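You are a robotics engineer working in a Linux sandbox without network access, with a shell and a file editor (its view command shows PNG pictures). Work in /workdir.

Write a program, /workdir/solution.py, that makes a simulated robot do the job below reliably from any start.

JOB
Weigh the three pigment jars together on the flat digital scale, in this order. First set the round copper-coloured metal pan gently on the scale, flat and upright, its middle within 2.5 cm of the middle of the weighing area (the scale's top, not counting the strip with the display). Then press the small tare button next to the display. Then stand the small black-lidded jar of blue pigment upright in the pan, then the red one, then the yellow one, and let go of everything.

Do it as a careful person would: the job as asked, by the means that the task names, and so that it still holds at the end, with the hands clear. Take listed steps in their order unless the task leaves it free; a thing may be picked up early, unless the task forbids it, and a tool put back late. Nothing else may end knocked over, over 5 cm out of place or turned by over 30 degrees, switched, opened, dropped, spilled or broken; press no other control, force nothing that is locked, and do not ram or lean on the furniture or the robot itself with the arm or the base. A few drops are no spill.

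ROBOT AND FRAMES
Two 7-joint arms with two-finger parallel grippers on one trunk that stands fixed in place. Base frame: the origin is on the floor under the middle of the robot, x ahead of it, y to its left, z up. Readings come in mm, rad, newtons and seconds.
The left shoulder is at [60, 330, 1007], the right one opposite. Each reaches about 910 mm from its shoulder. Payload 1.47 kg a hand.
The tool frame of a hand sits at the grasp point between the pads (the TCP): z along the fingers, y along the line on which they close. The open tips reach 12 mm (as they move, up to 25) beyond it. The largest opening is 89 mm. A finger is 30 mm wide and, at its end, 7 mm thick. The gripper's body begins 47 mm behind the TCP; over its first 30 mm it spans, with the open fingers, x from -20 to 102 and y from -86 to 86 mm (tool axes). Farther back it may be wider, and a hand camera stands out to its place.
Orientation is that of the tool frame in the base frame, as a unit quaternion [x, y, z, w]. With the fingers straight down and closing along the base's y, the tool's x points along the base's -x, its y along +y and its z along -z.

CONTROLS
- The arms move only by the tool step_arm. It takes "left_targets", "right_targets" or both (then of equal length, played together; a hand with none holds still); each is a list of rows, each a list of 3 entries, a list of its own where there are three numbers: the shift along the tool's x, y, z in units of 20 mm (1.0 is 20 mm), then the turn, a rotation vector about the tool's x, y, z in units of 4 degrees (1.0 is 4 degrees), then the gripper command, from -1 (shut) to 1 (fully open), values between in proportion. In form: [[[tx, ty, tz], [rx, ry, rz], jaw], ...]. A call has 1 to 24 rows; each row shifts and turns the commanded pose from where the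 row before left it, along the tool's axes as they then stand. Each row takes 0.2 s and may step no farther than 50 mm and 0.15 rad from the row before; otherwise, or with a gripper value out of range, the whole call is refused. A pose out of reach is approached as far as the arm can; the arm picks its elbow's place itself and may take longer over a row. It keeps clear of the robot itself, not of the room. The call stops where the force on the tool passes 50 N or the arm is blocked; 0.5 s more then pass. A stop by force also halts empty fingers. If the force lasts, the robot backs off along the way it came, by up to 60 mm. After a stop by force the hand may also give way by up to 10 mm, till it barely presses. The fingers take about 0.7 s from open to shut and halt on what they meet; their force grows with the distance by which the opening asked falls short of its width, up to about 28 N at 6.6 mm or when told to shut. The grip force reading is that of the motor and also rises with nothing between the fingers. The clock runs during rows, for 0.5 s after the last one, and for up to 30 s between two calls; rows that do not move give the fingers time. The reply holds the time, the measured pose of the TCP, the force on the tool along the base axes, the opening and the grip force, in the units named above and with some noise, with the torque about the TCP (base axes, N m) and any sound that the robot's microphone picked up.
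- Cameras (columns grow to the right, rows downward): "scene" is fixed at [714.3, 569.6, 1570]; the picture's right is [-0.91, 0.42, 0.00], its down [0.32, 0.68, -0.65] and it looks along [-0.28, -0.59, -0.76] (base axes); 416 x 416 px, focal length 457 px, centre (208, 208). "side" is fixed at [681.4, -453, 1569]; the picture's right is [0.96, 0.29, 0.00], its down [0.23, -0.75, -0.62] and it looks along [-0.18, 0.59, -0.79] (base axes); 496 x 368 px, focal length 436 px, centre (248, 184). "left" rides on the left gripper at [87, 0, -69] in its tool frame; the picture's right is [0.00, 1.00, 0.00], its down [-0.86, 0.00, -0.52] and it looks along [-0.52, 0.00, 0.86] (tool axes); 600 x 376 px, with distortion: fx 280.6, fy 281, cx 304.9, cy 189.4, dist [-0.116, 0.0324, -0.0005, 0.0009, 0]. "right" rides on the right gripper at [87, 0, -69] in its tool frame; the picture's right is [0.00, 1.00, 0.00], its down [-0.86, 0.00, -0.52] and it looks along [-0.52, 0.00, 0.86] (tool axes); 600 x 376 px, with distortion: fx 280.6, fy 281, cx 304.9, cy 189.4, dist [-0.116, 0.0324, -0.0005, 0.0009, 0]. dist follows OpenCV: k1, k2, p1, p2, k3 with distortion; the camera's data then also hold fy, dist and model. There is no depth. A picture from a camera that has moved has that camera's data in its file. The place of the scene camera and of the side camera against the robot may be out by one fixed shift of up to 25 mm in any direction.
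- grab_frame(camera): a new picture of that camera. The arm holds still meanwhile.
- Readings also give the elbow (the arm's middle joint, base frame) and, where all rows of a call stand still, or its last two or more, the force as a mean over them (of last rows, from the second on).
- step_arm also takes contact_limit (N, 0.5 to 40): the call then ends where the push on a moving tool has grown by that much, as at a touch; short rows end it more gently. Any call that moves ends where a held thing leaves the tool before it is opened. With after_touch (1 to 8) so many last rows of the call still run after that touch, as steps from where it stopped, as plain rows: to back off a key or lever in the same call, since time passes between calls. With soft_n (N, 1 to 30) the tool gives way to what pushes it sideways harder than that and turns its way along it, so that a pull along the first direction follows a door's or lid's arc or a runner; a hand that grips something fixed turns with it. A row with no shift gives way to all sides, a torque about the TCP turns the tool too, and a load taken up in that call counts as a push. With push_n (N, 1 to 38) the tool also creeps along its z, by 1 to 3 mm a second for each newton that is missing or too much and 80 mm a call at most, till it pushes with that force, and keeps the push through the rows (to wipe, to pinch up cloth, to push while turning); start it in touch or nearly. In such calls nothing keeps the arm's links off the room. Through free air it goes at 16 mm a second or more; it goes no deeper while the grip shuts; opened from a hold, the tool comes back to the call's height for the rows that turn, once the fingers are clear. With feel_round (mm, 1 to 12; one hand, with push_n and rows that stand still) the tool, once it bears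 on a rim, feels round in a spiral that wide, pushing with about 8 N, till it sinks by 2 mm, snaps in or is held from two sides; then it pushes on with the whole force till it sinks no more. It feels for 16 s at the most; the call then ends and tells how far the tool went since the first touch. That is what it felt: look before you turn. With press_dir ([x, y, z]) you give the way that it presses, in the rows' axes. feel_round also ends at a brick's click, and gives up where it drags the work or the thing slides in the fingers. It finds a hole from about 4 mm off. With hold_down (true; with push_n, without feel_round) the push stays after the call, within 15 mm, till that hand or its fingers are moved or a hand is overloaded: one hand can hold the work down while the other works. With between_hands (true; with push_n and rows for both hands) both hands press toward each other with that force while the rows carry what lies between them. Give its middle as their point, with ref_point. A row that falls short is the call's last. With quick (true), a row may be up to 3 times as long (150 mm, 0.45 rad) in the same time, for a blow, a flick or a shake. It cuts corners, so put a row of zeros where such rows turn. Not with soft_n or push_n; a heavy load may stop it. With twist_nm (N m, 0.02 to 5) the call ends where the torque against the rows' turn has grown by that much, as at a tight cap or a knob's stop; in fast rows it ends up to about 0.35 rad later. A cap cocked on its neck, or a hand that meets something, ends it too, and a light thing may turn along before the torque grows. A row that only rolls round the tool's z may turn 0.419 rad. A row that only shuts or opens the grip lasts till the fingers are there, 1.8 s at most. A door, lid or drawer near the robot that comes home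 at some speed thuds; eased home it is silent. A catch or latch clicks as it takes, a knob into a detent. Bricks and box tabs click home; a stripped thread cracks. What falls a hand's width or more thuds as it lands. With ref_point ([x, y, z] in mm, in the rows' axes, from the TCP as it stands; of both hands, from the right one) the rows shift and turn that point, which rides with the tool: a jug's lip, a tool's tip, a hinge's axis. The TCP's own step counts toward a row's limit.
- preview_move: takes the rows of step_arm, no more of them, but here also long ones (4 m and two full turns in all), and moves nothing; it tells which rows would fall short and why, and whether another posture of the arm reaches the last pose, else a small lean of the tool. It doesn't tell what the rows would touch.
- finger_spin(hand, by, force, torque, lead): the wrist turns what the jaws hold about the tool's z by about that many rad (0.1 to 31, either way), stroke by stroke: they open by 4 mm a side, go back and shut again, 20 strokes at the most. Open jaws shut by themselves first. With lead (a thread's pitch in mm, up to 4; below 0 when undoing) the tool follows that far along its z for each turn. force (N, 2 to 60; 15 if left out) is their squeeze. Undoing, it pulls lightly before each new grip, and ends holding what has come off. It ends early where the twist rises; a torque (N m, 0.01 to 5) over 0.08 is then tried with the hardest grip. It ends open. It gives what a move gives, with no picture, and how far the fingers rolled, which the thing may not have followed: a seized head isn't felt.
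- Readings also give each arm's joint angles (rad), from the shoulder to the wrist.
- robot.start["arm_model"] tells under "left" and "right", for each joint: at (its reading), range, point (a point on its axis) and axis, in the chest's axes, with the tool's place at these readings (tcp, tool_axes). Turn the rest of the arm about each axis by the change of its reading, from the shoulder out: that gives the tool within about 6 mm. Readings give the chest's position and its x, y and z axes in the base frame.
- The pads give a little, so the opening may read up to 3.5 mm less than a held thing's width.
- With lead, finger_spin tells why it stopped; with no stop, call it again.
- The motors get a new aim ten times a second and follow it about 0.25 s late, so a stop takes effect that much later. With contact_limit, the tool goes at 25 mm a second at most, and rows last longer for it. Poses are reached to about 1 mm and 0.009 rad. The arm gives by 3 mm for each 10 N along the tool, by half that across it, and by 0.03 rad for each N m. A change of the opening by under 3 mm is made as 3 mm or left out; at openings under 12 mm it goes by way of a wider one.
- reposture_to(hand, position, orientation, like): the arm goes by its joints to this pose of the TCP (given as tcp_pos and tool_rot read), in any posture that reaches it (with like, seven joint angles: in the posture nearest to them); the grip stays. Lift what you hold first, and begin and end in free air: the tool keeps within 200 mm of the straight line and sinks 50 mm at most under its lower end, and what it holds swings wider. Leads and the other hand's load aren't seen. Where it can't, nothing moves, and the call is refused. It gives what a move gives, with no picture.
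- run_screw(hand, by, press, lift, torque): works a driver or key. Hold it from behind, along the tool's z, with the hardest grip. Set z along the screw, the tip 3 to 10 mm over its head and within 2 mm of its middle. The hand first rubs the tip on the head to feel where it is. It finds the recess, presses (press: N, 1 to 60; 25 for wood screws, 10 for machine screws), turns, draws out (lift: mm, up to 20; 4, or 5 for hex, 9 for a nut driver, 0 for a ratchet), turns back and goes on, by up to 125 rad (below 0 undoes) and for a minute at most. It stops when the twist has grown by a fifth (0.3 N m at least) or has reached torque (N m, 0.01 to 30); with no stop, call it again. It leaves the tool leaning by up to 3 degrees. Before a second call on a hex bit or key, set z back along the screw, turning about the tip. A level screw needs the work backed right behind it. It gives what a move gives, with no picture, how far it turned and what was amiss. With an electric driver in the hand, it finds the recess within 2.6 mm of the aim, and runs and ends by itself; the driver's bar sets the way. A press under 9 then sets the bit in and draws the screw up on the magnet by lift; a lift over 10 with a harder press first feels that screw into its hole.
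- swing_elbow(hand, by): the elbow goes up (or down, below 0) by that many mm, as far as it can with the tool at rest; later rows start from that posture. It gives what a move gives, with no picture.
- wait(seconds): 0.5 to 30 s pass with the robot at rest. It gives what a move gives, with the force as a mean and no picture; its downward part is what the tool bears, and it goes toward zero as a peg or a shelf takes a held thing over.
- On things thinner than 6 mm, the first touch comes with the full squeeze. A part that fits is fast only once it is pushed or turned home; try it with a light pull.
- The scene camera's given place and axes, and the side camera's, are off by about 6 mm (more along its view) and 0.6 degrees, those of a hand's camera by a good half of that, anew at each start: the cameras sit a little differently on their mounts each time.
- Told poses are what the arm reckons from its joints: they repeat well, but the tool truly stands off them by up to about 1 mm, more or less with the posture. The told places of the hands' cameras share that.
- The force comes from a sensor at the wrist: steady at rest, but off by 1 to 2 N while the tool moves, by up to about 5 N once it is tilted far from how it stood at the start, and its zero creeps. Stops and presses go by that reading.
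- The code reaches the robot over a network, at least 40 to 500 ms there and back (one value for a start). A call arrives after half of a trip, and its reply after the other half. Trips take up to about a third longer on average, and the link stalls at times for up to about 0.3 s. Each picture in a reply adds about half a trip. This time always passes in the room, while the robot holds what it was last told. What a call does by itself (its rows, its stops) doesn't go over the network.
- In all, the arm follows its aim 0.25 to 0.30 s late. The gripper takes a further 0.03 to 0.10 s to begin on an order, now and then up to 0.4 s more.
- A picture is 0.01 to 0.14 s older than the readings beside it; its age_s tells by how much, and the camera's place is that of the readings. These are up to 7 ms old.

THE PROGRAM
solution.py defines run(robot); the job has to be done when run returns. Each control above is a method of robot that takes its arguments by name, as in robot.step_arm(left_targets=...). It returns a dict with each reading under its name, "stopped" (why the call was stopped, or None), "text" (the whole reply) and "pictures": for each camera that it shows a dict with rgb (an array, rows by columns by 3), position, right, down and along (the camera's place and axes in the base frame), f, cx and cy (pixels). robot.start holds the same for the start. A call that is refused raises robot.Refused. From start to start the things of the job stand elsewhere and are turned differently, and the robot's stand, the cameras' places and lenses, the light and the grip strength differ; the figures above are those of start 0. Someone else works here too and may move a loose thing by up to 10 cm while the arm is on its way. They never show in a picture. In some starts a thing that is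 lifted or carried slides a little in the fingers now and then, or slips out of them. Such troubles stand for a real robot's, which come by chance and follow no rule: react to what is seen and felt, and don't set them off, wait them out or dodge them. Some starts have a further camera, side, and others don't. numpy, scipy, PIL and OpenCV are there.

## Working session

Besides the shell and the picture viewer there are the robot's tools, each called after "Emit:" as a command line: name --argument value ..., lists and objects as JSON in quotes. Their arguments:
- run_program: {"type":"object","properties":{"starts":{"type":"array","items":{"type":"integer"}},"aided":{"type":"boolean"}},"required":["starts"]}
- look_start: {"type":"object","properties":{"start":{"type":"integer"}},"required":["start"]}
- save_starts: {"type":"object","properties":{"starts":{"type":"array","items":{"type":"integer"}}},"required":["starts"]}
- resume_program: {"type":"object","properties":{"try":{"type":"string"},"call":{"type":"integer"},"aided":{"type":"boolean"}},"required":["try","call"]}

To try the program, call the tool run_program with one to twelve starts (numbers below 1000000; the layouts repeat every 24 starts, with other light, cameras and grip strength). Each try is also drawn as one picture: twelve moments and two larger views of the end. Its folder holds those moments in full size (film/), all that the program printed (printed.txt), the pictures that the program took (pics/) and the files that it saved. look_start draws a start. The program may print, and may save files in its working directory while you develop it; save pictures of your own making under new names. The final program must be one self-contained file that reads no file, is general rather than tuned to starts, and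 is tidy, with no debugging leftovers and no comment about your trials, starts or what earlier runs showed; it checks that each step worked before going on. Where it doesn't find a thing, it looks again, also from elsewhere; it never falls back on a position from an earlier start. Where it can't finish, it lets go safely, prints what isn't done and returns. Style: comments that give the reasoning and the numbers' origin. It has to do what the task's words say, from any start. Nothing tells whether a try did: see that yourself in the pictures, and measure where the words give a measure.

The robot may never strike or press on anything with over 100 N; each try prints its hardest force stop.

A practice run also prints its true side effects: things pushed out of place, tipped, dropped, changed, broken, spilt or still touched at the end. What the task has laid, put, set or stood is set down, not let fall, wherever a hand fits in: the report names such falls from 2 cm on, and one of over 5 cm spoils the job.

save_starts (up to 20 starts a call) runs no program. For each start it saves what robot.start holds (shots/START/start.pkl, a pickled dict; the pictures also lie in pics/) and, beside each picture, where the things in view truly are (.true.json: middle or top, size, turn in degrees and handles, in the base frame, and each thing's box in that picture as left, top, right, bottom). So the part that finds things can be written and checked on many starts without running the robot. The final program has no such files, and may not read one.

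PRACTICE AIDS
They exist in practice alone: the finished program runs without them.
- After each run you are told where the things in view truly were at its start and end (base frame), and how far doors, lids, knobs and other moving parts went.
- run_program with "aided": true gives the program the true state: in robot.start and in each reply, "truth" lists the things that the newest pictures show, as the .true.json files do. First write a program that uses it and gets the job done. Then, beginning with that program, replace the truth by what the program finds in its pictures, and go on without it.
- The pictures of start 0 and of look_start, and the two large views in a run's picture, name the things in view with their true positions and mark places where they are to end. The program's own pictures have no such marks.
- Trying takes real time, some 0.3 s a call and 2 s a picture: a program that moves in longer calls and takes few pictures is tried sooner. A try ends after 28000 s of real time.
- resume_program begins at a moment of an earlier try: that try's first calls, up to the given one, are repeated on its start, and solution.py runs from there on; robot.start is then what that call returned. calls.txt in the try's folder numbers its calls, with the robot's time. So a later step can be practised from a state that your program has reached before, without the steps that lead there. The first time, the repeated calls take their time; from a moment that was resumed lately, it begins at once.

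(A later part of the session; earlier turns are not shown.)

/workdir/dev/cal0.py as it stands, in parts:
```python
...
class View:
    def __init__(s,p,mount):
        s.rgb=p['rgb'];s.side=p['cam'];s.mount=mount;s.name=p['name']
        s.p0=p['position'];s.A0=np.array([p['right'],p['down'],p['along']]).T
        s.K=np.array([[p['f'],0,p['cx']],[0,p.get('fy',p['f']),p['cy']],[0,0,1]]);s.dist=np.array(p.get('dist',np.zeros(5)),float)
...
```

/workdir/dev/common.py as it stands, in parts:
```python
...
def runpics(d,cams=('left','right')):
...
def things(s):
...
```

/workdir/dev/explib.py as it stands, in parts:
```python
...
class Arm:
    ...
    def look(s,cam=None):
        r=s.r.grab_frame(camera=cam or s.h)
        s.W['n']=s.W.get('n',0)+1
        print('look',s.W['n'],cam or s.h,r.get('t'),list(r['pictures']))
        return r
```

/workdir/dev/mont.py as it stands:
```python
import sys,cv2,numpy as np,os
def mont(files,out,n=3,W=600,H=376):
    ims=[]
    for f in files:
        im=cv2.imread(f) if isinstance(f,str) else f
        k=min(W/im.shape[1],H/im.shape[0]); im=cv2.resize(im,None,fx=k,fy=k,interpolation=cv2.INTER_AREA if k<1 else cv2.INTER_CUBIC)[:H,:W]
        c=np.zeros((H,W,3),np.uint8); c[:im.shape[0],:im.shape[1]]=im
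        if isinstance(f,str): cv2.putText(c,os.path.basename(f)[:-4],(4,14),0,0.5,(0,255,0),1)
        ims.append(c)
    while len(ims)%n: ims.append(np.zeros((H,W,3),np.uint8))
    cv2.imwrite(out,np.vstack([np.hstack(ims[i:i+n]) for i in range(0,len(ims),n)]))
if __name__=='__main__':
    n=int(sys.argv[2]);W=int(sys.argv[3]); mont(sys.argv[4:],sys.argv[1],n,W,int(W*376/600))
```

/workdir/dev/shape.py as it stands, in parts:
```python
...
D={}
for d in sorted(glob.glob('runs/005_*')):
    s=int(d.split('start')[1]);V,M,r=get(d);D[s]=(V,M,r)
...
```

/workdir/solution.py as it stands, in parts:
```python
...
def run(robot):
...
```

View /workdir/dev/a.png

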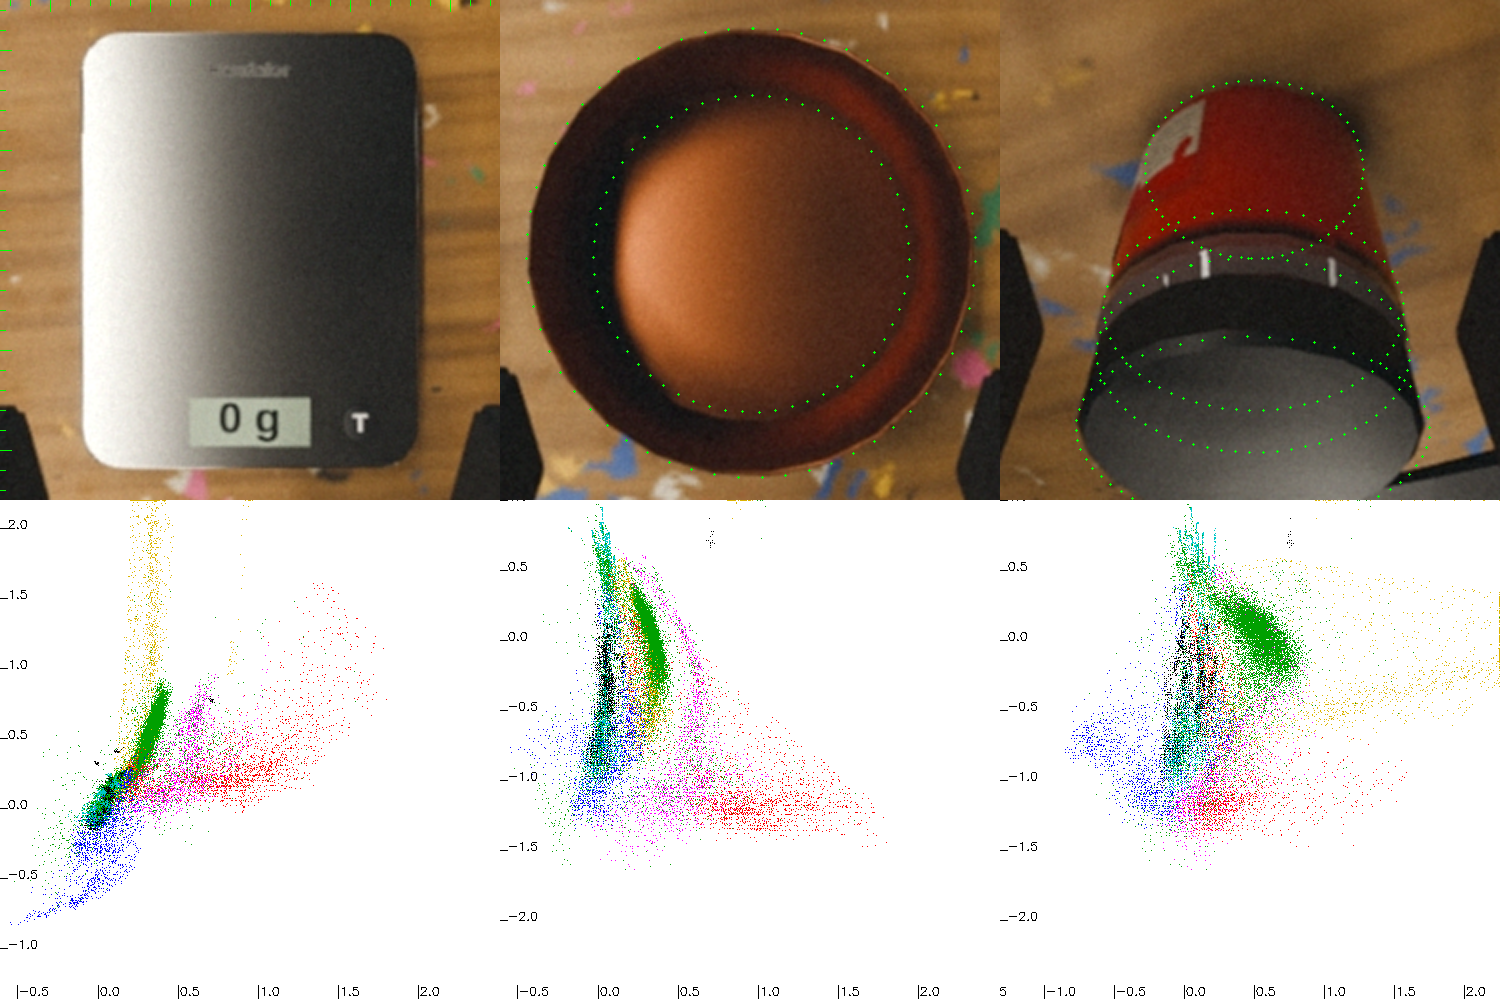

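```bash
cd /workdir; mkdir -p dev/parts; cat > dev/parts/1_things.py <<'E'
"""Weigh three pigment jars: pan onto the scale, tare, then the blue, red and yellow jar.

Only the hand cameras are used: they come close, and they can be calibrated on the spot.
Every place, the table's height too, is measured anew in each run; only the things' shapes
are known beforehand. Lengths are in mm, angles in degrees, forces in N, in the base frame.
"""
from itertools import combinations, product

import cv2
import numpy as np
from scipy.ndimage import gaussian_filter1d, maximum_filter
from scipy.optimize import least_squares
from scipy.spatial.transform import Rotation

UP = np.array([0.0, 0.0, 1.0])

# ---------------------------------------------------------------------------------------
# The things. Outer sizes are the items' own; the details are read off rectified close-ups.
# ---------------------------------------------------------------------------------------
JARS = ("blue", "red", "yellow")        # in the order that the job asks for
JAR_R, JAR_H = 28.0, 72.0
LID_R, LID_FOOT = 26.3, 58.0            # the lid's radius and the height of its lower edge
PIGMENT_TOP = 44.0
PAN_R, PAN_H = 90.0, 60.0
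PAN_FLOOR = 6.0                         # height of the inner floor
PAN_INNER_R = 84.0                      # the wall tapers; this is at the fingertips' depth
SCALE_HALF = np.array([110.0, 85.0])    # its x runs from the display to the far end
SCALE_H, SCALE_CORNER = 18.0, 18.0
WEIGHING_MIDDLE = np.array([18.0, 0.0, SCALE_H])
DISPLAY, DISPLAY_HALF = np.array([-86.0, 0.0, SCALE_H]), np.array([12.3, 30.2])
BUTTON, BUTTON_R = np.array([-86.0, -55.0, SCALE_H + 2.0]), 8.0
TIN_R, TIN_H = 45.0, 125.0
BRUSH_LEAN = 30.0                       # a brush that lies across the tin leans this much
ROUND = {"pan": (PAN_R, PAN_H), "bowl": (80.0, 51.0), "tin": (TIN_R, TIN_H),
         "brush": (16.0, 120.0),        # the part above the tin, stout enough for a bunch
         **{colour: (JAR_R, JAR_H) for colour in JARS}}


class Trouble(Exception):
    """A step did not work out; the text says what was seen or felt."""


def heading(angle):
    """Level unit vector(s) at this angle from the x axis."""
    a = np.radians(angle)
    return np.stack([np.cos(a), np.sin(a), np.zeros_like(a)], -1)


def bearing(vector):
    return np.degrees(np.arctan2(vector[..., 1], vector[..., 0]))


def level_length(vector):
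    return np.hypot(vector[..., 0], vector[..., 1])


def wrap(angle):
    return (angle + 180.0) % 360.0 - 180.0


def ramp(value, low, high):
    """0 up to low, 1 from high on, and straight in between."""
    return np.clip((value - low) / (high - low), 0.0, 1.0)


def turned(yaw, pitch=0.0):
    return Rotation.from_euler("ZY", [yaw, pitch], degrees=True).as_matrix()


def corner_distance(a, b):
    """Signed distance to a solid, from the signed distances to two of its square faces."""
    return np.hypot(np.maximum(a, 0), np.maximum(b, 0)) + np.minimum(np.maximum(a, b), 0)


class Thing:
    """A rigid thing of known shape: the middle of its underside and its axes."""

    def __init__(self, kind, foot, axes=None):
        self.kind = kind
        self.foot = np.array(foot, float)
        self.axes = np.eye(3) if axes is None else axes

    def world(self, points):
        return self.foot + np.asarray(points) @ self.axes.T

    def local(self, points):
        return (points - self.foot) @ self.axes

    @property
    def height(self):
        return SCALE_H if self.kind == "scale" else ROUND[self.kind][1]

    @property
    def middle(self):
        return self.world(UP * self.height / 2)

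    @property
    def lean(self):
        return np.degrees(np.arccos(np.clip(self.axes[2, 2], -1, 1)))

    def moved(self, step):
        """Shifted by step[:3] and turned about its middle by the rotation vector step[3:]."""
        axes = Rotation.from_rotvec(step[3:], degrees=True).as_matrix() @ self.axes
        return Thing(self.kind, self.middle + step[:3] - axes[:, 2] * self.height / 2, axes)

    def distance(self, points):
        """From the points to its surface, below zero inside."""
        p = self.local(points)
        above = np.abs(p[..., 2] - self.height / 2) - self.height / 2
        if self.kind == "scale":
            beside = np.abs(p[..., :2]) - SCALE_HALF
            return corner_distance(corner_distance(beside[..., 0], beside[..., 1]), above)
        radius = level_length(p)
        beside = radius - ROUND[self.kind][0]
        if self.kind == "pan":
            wall = corner_distance(np.maximum(beside, PAN_INNER_R - radius), above)
            return np.minimum(wall, corner_distance(beside, p[..., 2] - PAN_FLOOR))
        return corner_distance(beside, above)

    def edges(self, eye):
        """Points and directions (own axes) along the edges that show from the eye."""
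        if self.kind == "scale":
            parts = [rectangle(UP * SCALE_H, SCALE_HALF - 1, SCALE_CORNER, 16),
                     rectangle(DISPLAY, DISPLAY_HALF, 2, 10),
                     circle(BUTTON, BUTTON_R, np.arange(0, 360, 30))]
        elif self.kind in JARS:
            parts = jar_edges(self.local(eye))
        else:   # Rims are polygons; their flats lie about 0.5 mm inside the corners.
            parts = [circle(UP * self.height, ROUND[self.kind][0] - 0.5, np.arange(0, 360, 4))]
        return tuple(np.vstack(part) for part in zip(*parts))


def circle(middle, radius, angles):
    return middle + radius * heading(angles), heading(angles + 90.0)


def rectangle(middle, half, corner, count):
    """Points and directions along a level rectangle's sides, leaving out the corners."""
    points, directions = [], []
    for side in range(4):
        out, along = heading(90.0 * side), heading(90.0 * side + 90)
        steps = np.linspace(-1, 1, count)[:, None] * (half[1 - side % 2] - corner)
        points.append(middle + out * half[side % 2] + steps * along)
        directions.append(np.tile(along, (count, 1)))
    return np.vstack(points), np.vstack(directions)


def facing_angles(eye, radius, shares):
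    """Angles round a cylinder on the side that faces the eye; shares of +-1 are its outline."""
    if level_length(eye) < 1.3 * radius:        # seen end on, the side is too thin to use
        return np.zeros(0)
    return bearing(eye) + np.degrees(np.arccos(radius / level_length(eye))) * np.asarray(shares)


def jar_edges(eye):
    whole, near = np.arange(0, 360, 8), facing_angles(eye, JAR_R, np.linspace(-0.9, 0.9, 9))
    parts = [circle(UP * JAR_H, LID_R, whole if eye[2] > JAR_H else near),
             circle(UP * LID_FOOT, LID_R, near),
             circle(UP * 2.0, JAR_R - 1, whole if eye[2] < 0 else near)]   # rounded foot
    for radius, heights in ((LID_R, np.linspace(LID_FOOT + 2, JAR_H - 2, 3)),
                            (JAR_R - 0.5, np.linspace(6, PIGMENT_TOP, 7))):
        for out in heading(facing_angles(eye, radius, [-1, 1])):
            parts.append((radius * out + heights[:, None] * UP, np.tile(UP, (len(heights), 1))))
    return parts


E
cat > dev/parts/2_vision.py <<'E'
# ---------------------------------------------------------------------------------------
# Pictures
# ---------------------------------------------------------------------------------------
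CAMERA_PLACE = np.array([87.0, 0.0, -69.0])     # in the tool frame, from the robot's data
CAMERA_AXES = np.array([[0, 1, 0], [-0.855, 0, -0.518], [-0.518, 0, 0.855]]).T
# A finger's thickness by distance from its tip: 7 mm is given, the rest is from pictures.
FINGER_PROFILE = ((0, 7), (17, 7), (19, 13), (36, 14), (46, 24), (60, 34), (80, 42))
FINGER_HALF_WIDTH = 15.0


def tip_reach(opening):
    """How far the tips stand beyond the TCP: they swing on an arc from 25 (shut) to 12 mm."""
    return np.interp(opening, [30, 56, 70, 89], [25, 22, 19, 12])


class Camera:
    """What is learnt about a hand camera in this run."""

    def __init__(self):
        self.mount = np.zeros(6)    # shift and rotation vector (rad) off its told place
        self.gain = np.ones(3)      # makes grey things grey and the table's green value 110


class View:
    """One picture of a hand camera, with the means to look up places in it."""

    def __init__(self, picture, camera, opening):
        self.camera = camera
        self.rgb = np.asarray(picture["rgb"], np.float32)
        self.told_place = np.asarray(picture["position"], float)
        self.told_axes = np.array([picture[k] for k in ("right", "down", "along")], float).T
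        self.focal = np.array([picture["f"], picture.get("fy", picture["f"])])
        self.centre = np.array([picture["cx"], picture["cy"]])
        self.dist = np.asarray(picture.get("dist", np.zeros(5)), float)
        self.clear = self.beside_fingers(opening)
        self.layers = None

    @property
    def eye(self):
        return self.told_place + self.told_axes @ self.camera.mount[:3]

    @property
    def axes(self):
        return self.told_axes @ cv2.Rodrigues(self.camera.mount[3:])[0]

    def through_lens(self, points):
        """Pixels of points given in the camera's axes; those behind it land far outside."""
        depth = np.maximum(points[..., 2], 1e-3)
        x, y = np.clip(points[..., 0] / depth, -4, 4), np.clip(points[..., 1] / depth, -4, 4)
        k1, k2, p1, p2, k3 = self.dist
        r2 = x * x + y * y
        radial = 1 + r2 * (k1 + r2 * (k2 + r2 * k3))
        bent = np.stack([x * radial + 2 * p1 * x * y + p2 * (r2 + 2 * x * x),
                         y * radial + 2 * p2 * x * y + p1 * (r2 + 2 * y * y)], -1)
        return bent * self.focal + self.centre

    def project(self, points):
        return self.through_lens((points - self.eye) @ self.axes)

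    def rays(self, pixels):
        """Directions, in the camera's axes, in which these pixels look."""
        bent = (np.reshape(pixels, (-1, 1, 2)) - self.centre) / self.focal
        flat = cv2.undistortPointsIter(bent, np.eye(3), self.dist, None, None, (3, 30, 1e-6))
        return np.c_[flat[:, 0], np.ones(len(flat))]

    def at_height(self, directions, z):
        """Where lines of sight (base axes) meet the level z."""
        eye = self.eye
        return eye + directions * (z - eye[2]) / np.minimum(directions[..., 2:], -1e-3)

    def beside_fingers(self, opening):
        """1 where the hand's own fingers leave the view free, allowing for the mount's error."""
        mask = np.ones(self.rgb.shape[:2], np.float32)
        slack, width = 3.0, FINGER_HALF_WIDTH + 4
        for side, piece in product((-1, 1), zip(FINGER_PROFILE, FINGER_PROFILE[1:])):
            corners = np.array([[x, side * (opening / 2 + y), tip_reach(opening) + slack - back]
                                for back, thick in piece
                                for x in (-width, width) for y in (-slack, thick + 2 * slack)])
            pixels = self.through_lens((corners - CAMERA_PLACE) @ CAMERA_AXES)
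            cv2.fillConvexPoly(mask, cv2.convexHull(pixels.astype(np.int32)), 0)
        return mask

    def layer(self, name):
        """How much (0 to 1) each pixel looks like a material, or "tone" for finding edges.

        Log ratios of the channels hardly change with shade. In pictures of these things,
        (red/green, green/blue) lies near (0, 0) for lids, scale and bowl, between (0.2, 0.25)
        and (0.4, 0.85) for the wood, to the red side of that for copper, beyond 0.7 in the
        first for red pigment, and over 1 or under -0.2 in the second for yellow and blue.
        """
        if self.layers is None:
            log = np.log(cv2.GaussianBlur(self.rgb, (0, 0), 0.8) * np.float32(self.camera.gain) + 8)
            u, v = log[..., 0] - log[..., 1], log[..., 1] - log[..., 2]
            redness = u - 0.35 * v
            blue = ramp(0.5 * u - v, 0.15, 0.3) * (1 - ramp(u, 0.25, 0.4))
            copper = ramp(redness, 0.2, 0.3) * (1 - blue)
            yellow = ramp(v - 1.5 * u, 0.35, 0.6) * ramp(u, -0.05, 0.05)
            warm = ramp(u + v, 0.25, 0.45)
            grey = (1 - warm) * (1 - blue) * (1 - copper)
            self.layers = {"blue": blue, "yellow": yellow, "red": ramp(redness, 0.45, 0.7),
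                           "copper": copper, "grey": grey,
                           "white": grey * ramp(log[..., 1], np.log(90), np.log(130)),
                           "wood": warm * (1 - copper) * (1 - yellow),
                           "tone": np.dstack([log.mean(2), u, 0.7 * v])}
        return self.layers[name]

    def sample(self, name, points):
        """A material's share at these points, and whether (1 or 0) each is in view."""
        pixels = self.project(points)
        seen = pick(self.clear, pixels) > 0.99
        return pick(self.layer(name), pixels) * seen, seen.astype(np.float32)


def pick(image, pixels):
    """The image's values at these (column, row) places, zero outside it."""
    if pixels.size == 0:
        return np.zeros(pixels.shape[:-1] + image.shape[2:], np.float32)
    grid = np.float32(pixels).reshape(len(pixels), -1, 2)
    return cv2.remap(image, grid, None, cv2.INTER_LINEAR).reshape(pixels.shape[:-1] + image.shape[2:])


def matched_marks(views):
    """For each pair of views, the rays to the paint spots and grain that both of them show."""
    sift = cv2.SIFT_create(1000, contrastThreshold=0.015, enable_precise_upscale=True)
    marks = []
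    for view in views:
        grey = view.rgb @ np.float32([0.1, 0.4, 0.5])      # paint stands out from wood in blue
        grey = np.uint8(np.clip(grey * 100 / max(np.median(grey), 1), 0, 255))
        points, looks = sift.detectAndCompute(grey, np.uint8(view.clear))
        if len(points) > 1:
            marks.append((view, view.rays([p.pt for p in points]), looks))
    pairs = []
    for (one, rays, looks), (other, other_rays, other_looks) in combinations(marks, 2):
        matches = np.array([(best.queryIdx, best.trainIdx)
                            for best, second in cv2.BFMatcher().knnMatch(looks, other_looks, 2)
                            if best.distance < 0.8 * second.distance])     # Lowe's ratio test
        if len(matches):
            pairs.append((one, rays[matches[:, 0]], other, other_rays[matches[:, 1]]))
    return pairs


def calibrate(views):
    """Find the cameras' mounts and colour casts; return the table's height.

    A mark on the table must land on the same spot from every view. As the hands turn and
    tilt between the views, that settles both the mounts and the height.
    """
    pairs = matched_marks(views)
    if not pairs:
        raise Trouble("the pictures show no table")
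    cameras = list(dict.fromkeys(view.camera for view in views))
    usual = np.array([3, 3, 5, 0.005, 0.005, 0.005])       # the mounts' stated errors

    def landings(z):
        return np.hstack([[one.at_height(rays @ one.axes.T, z),
                           other.at_height(other_rays @ other.axes.T, z)]
                          for one, rays, other, other_rays in pairs])

    def misses(z):
        return np.subtract(*landings(z))[:, :2]

    def residuals(guess, kept):
        for camera, mount in zip(cameras, guess[1:].reshape(-1, 6)):
            camera.mount = mount * usual
        return np.r_[misses(guess[0])[kept].ravel(), 2 * guess[1:]]

    lowest = min(view.eye[2] for view in views)
    height = max(np.arange(lowest - 700, lowest - 100, 4),
                 key=lambda z: np.sum(level_length(misses(z)) < 12))
    guess = np.r_[height, np.zeros(6 * len(cameras))]
    for gate in (20, 5, 2.5):       # from what the told mounts allow to two or three pixels
        kept = level_length(misses(guess[0])) < gate
        if kept.sum() < 60:
            raise Trouble("too few marks on the table agree between the pictures")
        guess = least_squares(residuals, guess, loss="soft_l1", args=(kept,)).x
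        residuals(guess, kept)
    marks = landings(guess[0])[0][kept]
    for camera in cameras:
        balance_colours(camera, [view for view in views if view.camera is camera], marks)
    return guess[0]


def balance_colours(camera, views, marks):
    """Among the marks most is wood; what is far less warm is scale, bowl and lids: grey."""
    low, high = np.percentile(marks, [2, 98], axis=0)
    points = np.random.default_rng(0).uniform(low, high, (20000, 3))
    colours = np.vstack([pick(view.rgb, pixels)[pick(view.clear, pixels) > 0.99]
                         for view in views for pixels in [view.project(points)]]) + 4
    warmth = np.log(colours[:, 0] / colours[:, 2])
    greys = colours[warmth < max(np.median(warmth) - 0.55, np.percentile(warmth, 3))]
    camera.gain = np.median(greys[:, 1:2] / greys, axis=0) * 114 / np.median(colours[:, 1])


# ---------------------------------------------------------------------------------------
# Finding things: roughly by their colours on a map, then exactly by their edges
# ---------------------------------------------------------------------------------------
CELL = 3.0      # of the maps, which cover all that the arms can reach ahead of the robot
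MAP = np.stack(np.meshgrid(np.arange(120, 1000, CELL), np.arange(-850, 850, CELL), [0.0],
                           indexing="ij"), -1)[:, :, 0]


def material_map(views, material, z):
    """A material's mean share at level z. What lies at that level is sharp, the rest smeared."""
    share, seen = np.sum([view.sample(material, MAP + z * UP) for view in views], axis=0)
    return share / (seen + 0.1)


def patch_contrast(shares, distance, band):
    """Mean share inside an outline less that in a band around it, for each place on the map.

    distance gives the signed distance of points from the outline."""
    steps = np.arange(-55, 56) * CELL       # room for the scale, the largest thing
    apart = distance(np.stack(np.meshgrid(steps, steps, [0.0], indexing="ij"), -1)[:, :, 0])
    inside, around = apart < -1, (apart > 2) & (apart < 2 + band)
    return cv2.filter2D(shares, -1, inside / inside.sum() - around / around.sum())


def peaks(scores, least, count):
    """The best local maxima over the map, as places at height 0."""
    found = np.argwhere((scores >= least) & (scores == maximum_filter(scores, 11)))
    return [MAP[i, j] for i, j in sorted(found, key=lambda at: -scores[tuple(at)])[:count]]


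def discs(shares, radius, least, count=1):
    return peaks(patch_contrast(shares, lambda p: level_length(p) - radius, 12), least, count)


PROFILE = np.arange(-30, 30.1, 0.5)     # pixels across an edge that are searched


def edge_profiles(view, thing, freedoms):
    """Across each visible edge: the picture's edge strength, and the pixels moved per freedom."""
    points, directions = thing.edges(view.eye)
    pixels = view.project(thing.world(points))
    along = view.project(thing.world(points + 0.5 * directions)) - pixels
    across = along[:, ::-1] * [1, -1] / (np.linalg.norm(along, axis=1, keepdims=True) + 1e-9)
    shifts = np.stack([np.sum((view.project(thing.moved(0.05 * step).world(points)) - pixels)
                              * across, axis=1) / 0.05 for step in freedoms], axis=1)
    line = pixels[:, None] + PROFILE[:, None] * across[:, None]
    before, after = line - across[:, None], line + across[:, None]
    usable = pick(view.clear, before) * pick(view.clear, after) > 0.99
    step = np.linalg.norm(pick(view.layer("tone"), after) - pick(view.layer("tone"), before), axis=2)
    strength = usable * step / (step + 0.2)     # levels off, so no single glare decides
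    shown = usable[:, len(PROFILE) // 2]
    return strength[shown], shifts[shown]


def climb(score, count, rounds=7, tries=300):
    """Cross-entropy search for the best `count` numbers, each expected within about +-1."""
    random = np.random.default_rng(0)
    best, spread = np.zeros(count), np.eye(count)
    for done in range(rounds):
        trials = random.multivariate_normal(best, spread, tries)
        trials[0] = best
        elite = trials[np.argsort(-score(trials, 0.55 ** done))[:tries // 8]]
        best, spread = elite.mean(axis=0), 0.8 * np.cov(elite.T) + 0.2 * spread
    return best


def fit_edges(views, thing, freedoms):
    """Move a thing onto the pictures' edges; return it and the share of its edges that show.

    Each row of freedoms is a step (as for Thing.moved) by which the thing may well be off."""
    support = 0.0
    for steps in (np.asarray(freedoms, float), 0.3 * np.asarray(freedoms, float)):
        strength, shifts = (np.vstack(part) for part in
                            zip(*[edge_profiles(view, thing, steps) for view in views]))
        if len(strength) < 20:
            return thing, 0.0

        def along_edges(values, trials):
            at = np.clip((trials @ shifts.T - PROFILE[0]) * 2, 0, len(PROFILE) - 1.001)
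            rows, whole, part = np.arange(len(values)), at.astype(int), at % 1
            return values[rows, whole] * (1 - part) + values[rows, whole + 1] * part

        def score(trials, width):
            blur = 0.5 + width * np.linalg.norm(shifts, axis=1).mean() * 0.6
            return along_edges(gaussian_filter1d(strength, blur, axis=1), trials).mean(axis=1)

        best = climb(score, len(steps))
        thing = thing.moved(best @ steps)
        # Grain and noise stay under a strength of about 0.35.
        support = np.mean(along_edges(maximum_filter(strength, (1, 3)), best[None]) > 0.4)
    return thing, support


def freedoms(x=0.0, y=0.0, z=0.0, about_x=0.0, about_y=0.0, about_z=0.0, axes=np.eye(3)):
    """Steps for fit_edges: so far along and about each of these axes."""
    sizes = np.array([x, y, z, about_x, about_y, about_z])
    return (np.kron(np.eye(2), axes.T) * sizes[:, None])[sizes > 0]


def find_scale(views, table):
    grey = material_map(views, "grey", table + SCALE_H)
    yaws = np.arange(-90, 90, 10)
    scores = [patch_contrast(grey, lambda p, yaw=yaw: (np.abs(p @ turned(yaw))[..., :2]
                                                      - SCALE_HALF).max(axis=-1), 15)
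              for yaw in yaws]
    best = np.argmax([score.max() for score in scores])
    # The outline is the same both ways round; the display's and button's edges decide.
    fits = [fit_edges(views, Thing("scale", place + table * UP, turned(yaws[best] + half)),
                      freedoms(5, 5, about_z=4))
            for place in peaks(scores[best], 0.4, 1) for half in (0, 180)]
    scale, support = max(fits, key=lambda fit: fit[1], default=(None, 0.0))
    return scale if support > 0.5 else None


def find_bowl(views, table, scale):
    radius, height = ROUND["bowl"]
    white = material_map(views, "white", table + height)
    white[scale.distance(MAP + table * UP) <= 0] = 0        # its steel can glare white
    return [Thing("bowl", place + table * UP) for place in discs(white, radius - 2, 0.35)]


def find_tin(views, table, wood):
    """The blue tin, and a brush in each direction in which the wood behind is hidden."""
    blue = material_map(views, "blue", table + TIN_H / 2)
    for place in discs(blue, TIN_R, 0.15):
        tin, _ = fit_edges(views, Thing("tin", place + table * UP), freedoms(8, 8))
        found = [tin]
        for yaw in np.arange(0.0, 360.0, 10.0):
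            brush = Thing("brush", tin.world((TIN_R - 6) * heading(yaw) + TIN_H * UP),
                          turned(yaw, BRUSH_LEAN))
            points = brush.world(np.linspace(20, 90, 15)[:, None] * UP)
            shown = expected = 0.0
            for view in views:
                behind = (view.at_height(points - view.eye, table) - MAP[0, 0]) / CELL
                backed = pick(wood, behind[:, 1::-1]) > 0.5
                share, seen = view.sample("wood", points)
                shown, expected = shown + share @ backed, expected + seen @ backed
            if shown <= 0.6 * expected:     # holds too where no view can tell
                found.append(brush)
        return found
    return []


E
cat > dev/t1.py <<'E'
import sys,time; sys.path.insert(0,'/workdir/dev')
from common import *
from mont import mont
for f in ('1_things','2_vision'): exec(open(f'/workdir/dev/parts/{f}.py').read())
def classes(v):
    L=v.layer;c=lambda n,k:L(n)[...,None]*np.array(k)
    return np.uint8(np.clip(c('wood',(0,120,0))+c('grey',(130,130,130))+c('white',(120,120,120))+c('blue',(255,0,0))+c('yellow',(0,255,255))+c('copper',(200,0,200))+c('red',(-200,0,55)),0,255)*(.4+.6*v.clear[...,None]))
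if __name__=='__main__':
  ims=[]
  for d in sorted(glob.glob('runs/005_*')):
    s=int(d.split('start')[1]);C={'left':Camera(),'right':Camera()};T=things(s)
    V=[View(p,C[p['cam']],89) for p in runpics(d)];z=calibrate(V);t=time.time()
    sc=find_scale(V,z);wood=material_map(V,'wood',z);tin=find_tin(V,z,wood);bowl=find_bowl(V,z,sc)
    pl=discs(material_map(V,'copper',z+60),90,.2)[0];pan,su=fit_edges(V,Thing('pan',pl+z*UP),freedoms(5,5,5,3,3))
    g=material_map(V,'grey',z+72);pc=patch_contrast(g,lambda p:level_length(p)-LID_R,12);J=[]
    for pl in peaks(pc,.1,5):
        j,sj=fit_edges(V,Thing('red',pl+z*UP),freedoms(4,4));k=min(JARS,key=lambda k:level_length(T[k]-j.foot))
        J.append(f"{k[0]}{(j.foot-T[k])[:2].round(1)} {pc[tuple(((pl-MAP[0,0])[:2]/3).round().astype(int))]:.2f} {sj:.2f}")
    print(s,round(z,1),'sc',(sc.world(WEIGHING_MIDDLE)-T['area'])[:2].round(1),bearing(sc.axes[:,0]).round(1),'tin',(tin[0].foot-T['tin'])[:2].round(),[int(round(bearing(b.axes[:,2]))) for b in tin[1:]],'bowl',[(b.foot-T['bowl'])[:2].round().tolist() for b in bowl],'pan',(pan.middle-T['pan']).round(1),round(pan.lean,1),round(su,2),round(time.time()-t,1));print('     ',*J,sep=' | ')
    if s in(22,8,9): ims+=[classes(V[4]),classes(V[5]),classes(V[7])]
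  mont(ims,'dev/a.png',3,500,313)
E
python3 dev/t1.py
```

```text
0 780.4 sc [-0.2  1.2] 0.4 tin [-56.  21.] [0, 160, 170, 180, -170, -160, -150, -140, -50, -40, -30, -20, -10] bowl [[1.0, 2.0]] pan [ 0.3  0.9 -2.5] 1.0 0.96 2.4
      | y[ 0.  -0.1] 0.88 0.91 | r[-0.   0.2] 0.81 0.98 | b[-0.5 -0.3] 0.74 0.98 | y[-216.3   95.1] 0.57 0.26 | r[ 570.9 -877.3] 0.42 0.06
1 779.5 sc [-0.3 -0.1] -0.1 tin [25.  7.] [-120, -110, -100, -90, -80, -70] bowl [[0.0, 1.0]] pan [-1.   0.3 -1.9] 2.5 0.99 2.3
      | r[-0.4  1.5] 0.81 0.99 | y[-0.4  1.6] 0.79 0.98 | b[-0.4  1.3] 0.73 0.93 | b[-243.7 -610. ] 0.51 0.28 | y[-421.2  229.2] 0.49 0.14
10 779.9 sc [-0.2  2. ] 0.4 tin [ -8. -27.] [70, 150, -90, -80] bowl [[-2.0, 3.0]] pan [-0.7  1.4 -4.6] 4.6 0.96 1.8
      | y[-0.7  1. ] 0.87 0.97 | b[-0.2  0.9] 0.75 0.98 | r[-0.1 -0.3] 0.66 0.94 | y[ 347.4 -717.4] 0.47 0.35 | b[-294.8  790.9] 0.47 0.08
2 780.4 sc [-1.5 -0.9] -0.1 tin [-40. -22.] [0, 10, 20, 30, 40, 140, 150, 160, 170, 180, -170, -160, -70, -60, -40, -30, -20, -10] bowl [[-2.0, 2.0]] pan [-0.9  1.4 -4.1] 4.6 0.94 1.8
      | y[-1.  -0.1] 0.84 0.99 | b[-1.3 -0.3] 0.73 0.99 | r[-1.1 -0.4] 0.71 0.97 | r[-475.  529.] 0.45 0.00 | b[ 310.1 -909.3] 0.45 0.17
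22 779.2 sc [-1.5 -0.3] -0.6 tin [-2.  0.] [40, 50, 60, -90, -70, -60] bowl [[-2.0, 1.0]] pan [-1.6  1.3 -5.1] 4.5 0.98 2.0
      | y[-0.8  1.7] 0.74 0.98 | r[-1.3  0.3] 0.71 0.93 | b[-0.6  1.6] 0.56 0.94 | y[191.1 572.5] 0.42 0.00 | b[-139.8 -303.2] 0.41 0.18
3 779.7 sc [-0.3 -0.8] -0.4 tin [1. 0.] [110, -60, -50] bowl [[0.0, 2.0]] pan [-0.7  1.8 -2.6] 0.5 0.98 1.7
      | y[-0.4  0.6] 0.84 0.99 | r[-0.1  0.6] 0.75 0.99 | b[0.2 1.1] 0.72 0.97 | b[-328.9  322.3] 0.54 0.26 | y[  78.6 -486.5] 0.48 0.33
4 777.2 sc [ 1.5 -2.5] -0.2 tin [28.  2.] [-170, -160, -150, -110, -100, -90, -80] bowl [[0.0, -5.0]] pan [ 0.3 -1.3 -5.5] 1.0 0.97 1.9
      | r[ 1.5 -0.4] 0.79 0.99 | y[1.8 0.4] 0.75 0.97 | b[ 0.7 -0.4] 0.71 0.94 | b[-186.4 -660.9] 0.63 0.33 | r[  21.  -658.7] 0.54 0.46
5 779.2 sc [0.3 2.2] 0.6 tin [ 2. -7.] [-90, -80, -70] bowl [[1.0, 2.0]] pan [ 0.7  1.6 -4. ] 0.9 0.98 1.8
      | b[0.7 0.5] 0.74 1.00 | y[1.3 0.6] 0.71 0.96 | r[0.  0.8] 0.49 0.98 | y[104.5 419.2] 0.48 0.26 | r[ -18.8 -825.9] 0.47 0.07
6 780.3 sc [-0.6 -0.9] -0.3 tin [-43.  -8.] [0, 30, 40, 140, 150, 160, 170, 180, -170, -160, -150, -140, -130, -70, -60, -50, -40, -30, -20, -10] bowl [[0.0, 1.0]] pan [-0.1  2.4  0. ] 2.6 0.98 1.9
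      | y[-0.1  1. ] 0.86 0.95 | r[-0.2  0.1] 0.82 0.98 | b[ 0.3 -0.4] 0.71 0.95 | b[ 425.  -573.9] 0.47 0.16 | b[ 336.  -504.6] 0.46 0.35
7 779.1 sc [ 0.5 -1.1] -0.3 tin [35. 23.] [70, -150, -140, -130, -120, -110, -100] bowl [[0.0, 1.0]] pan [ 0.1  1.1 -2.6] 0.2 0.98 1.8
      | y[0.4 0.3] 0.86 0.98 | r[0.8 0.3] 0.84 0.99 | b[0.7 0.1] 0.72 0.98 | y[-109.5  296.7] 0.57 0.27 | y[-239.7 -644.2] 0.47 0.06
8 780.5 sc [ 0.1 -0.8] -0.1 tin [-44. -18.] [0, 20, 30, 40, 140, 150, 160, 170, 180, -170, -160, -150, -140, -130, -30, -20, -10] bowl [[0.0, 2.0]] pan [-0.1  1.  -2. ] 1.2 0.98 1.9
      | y[ 0. -1.] 0.76 0.95 | r[-0.4 -0.8] 0.74 0.96 | b[-0.4 -0.3] 0.71 0.99 | b[-362.2 -757.2] 0.51 0.34 | b[  98.6 -841.2] 0.45 0.35
9 779.6 sc [-1.1 -0.1] 0.1 tin [-16.  11.] [100, 110, -70, -60, -50, -40, -30] bowl [[0.0, 1.0]] pan [-0.2  1.5 -3.4] 2.1 1.0 2.0
      | y[-0.7 -1.3] 0.85 0.98 | b[-0.3 -1.1] 0.77 0.97 | r[-0.6 -2.4] 0.61 0.95 | y[  19.2 -471.9] 0.49 0.32 | b[-319.4 -220.4] 0.46 0.26
```

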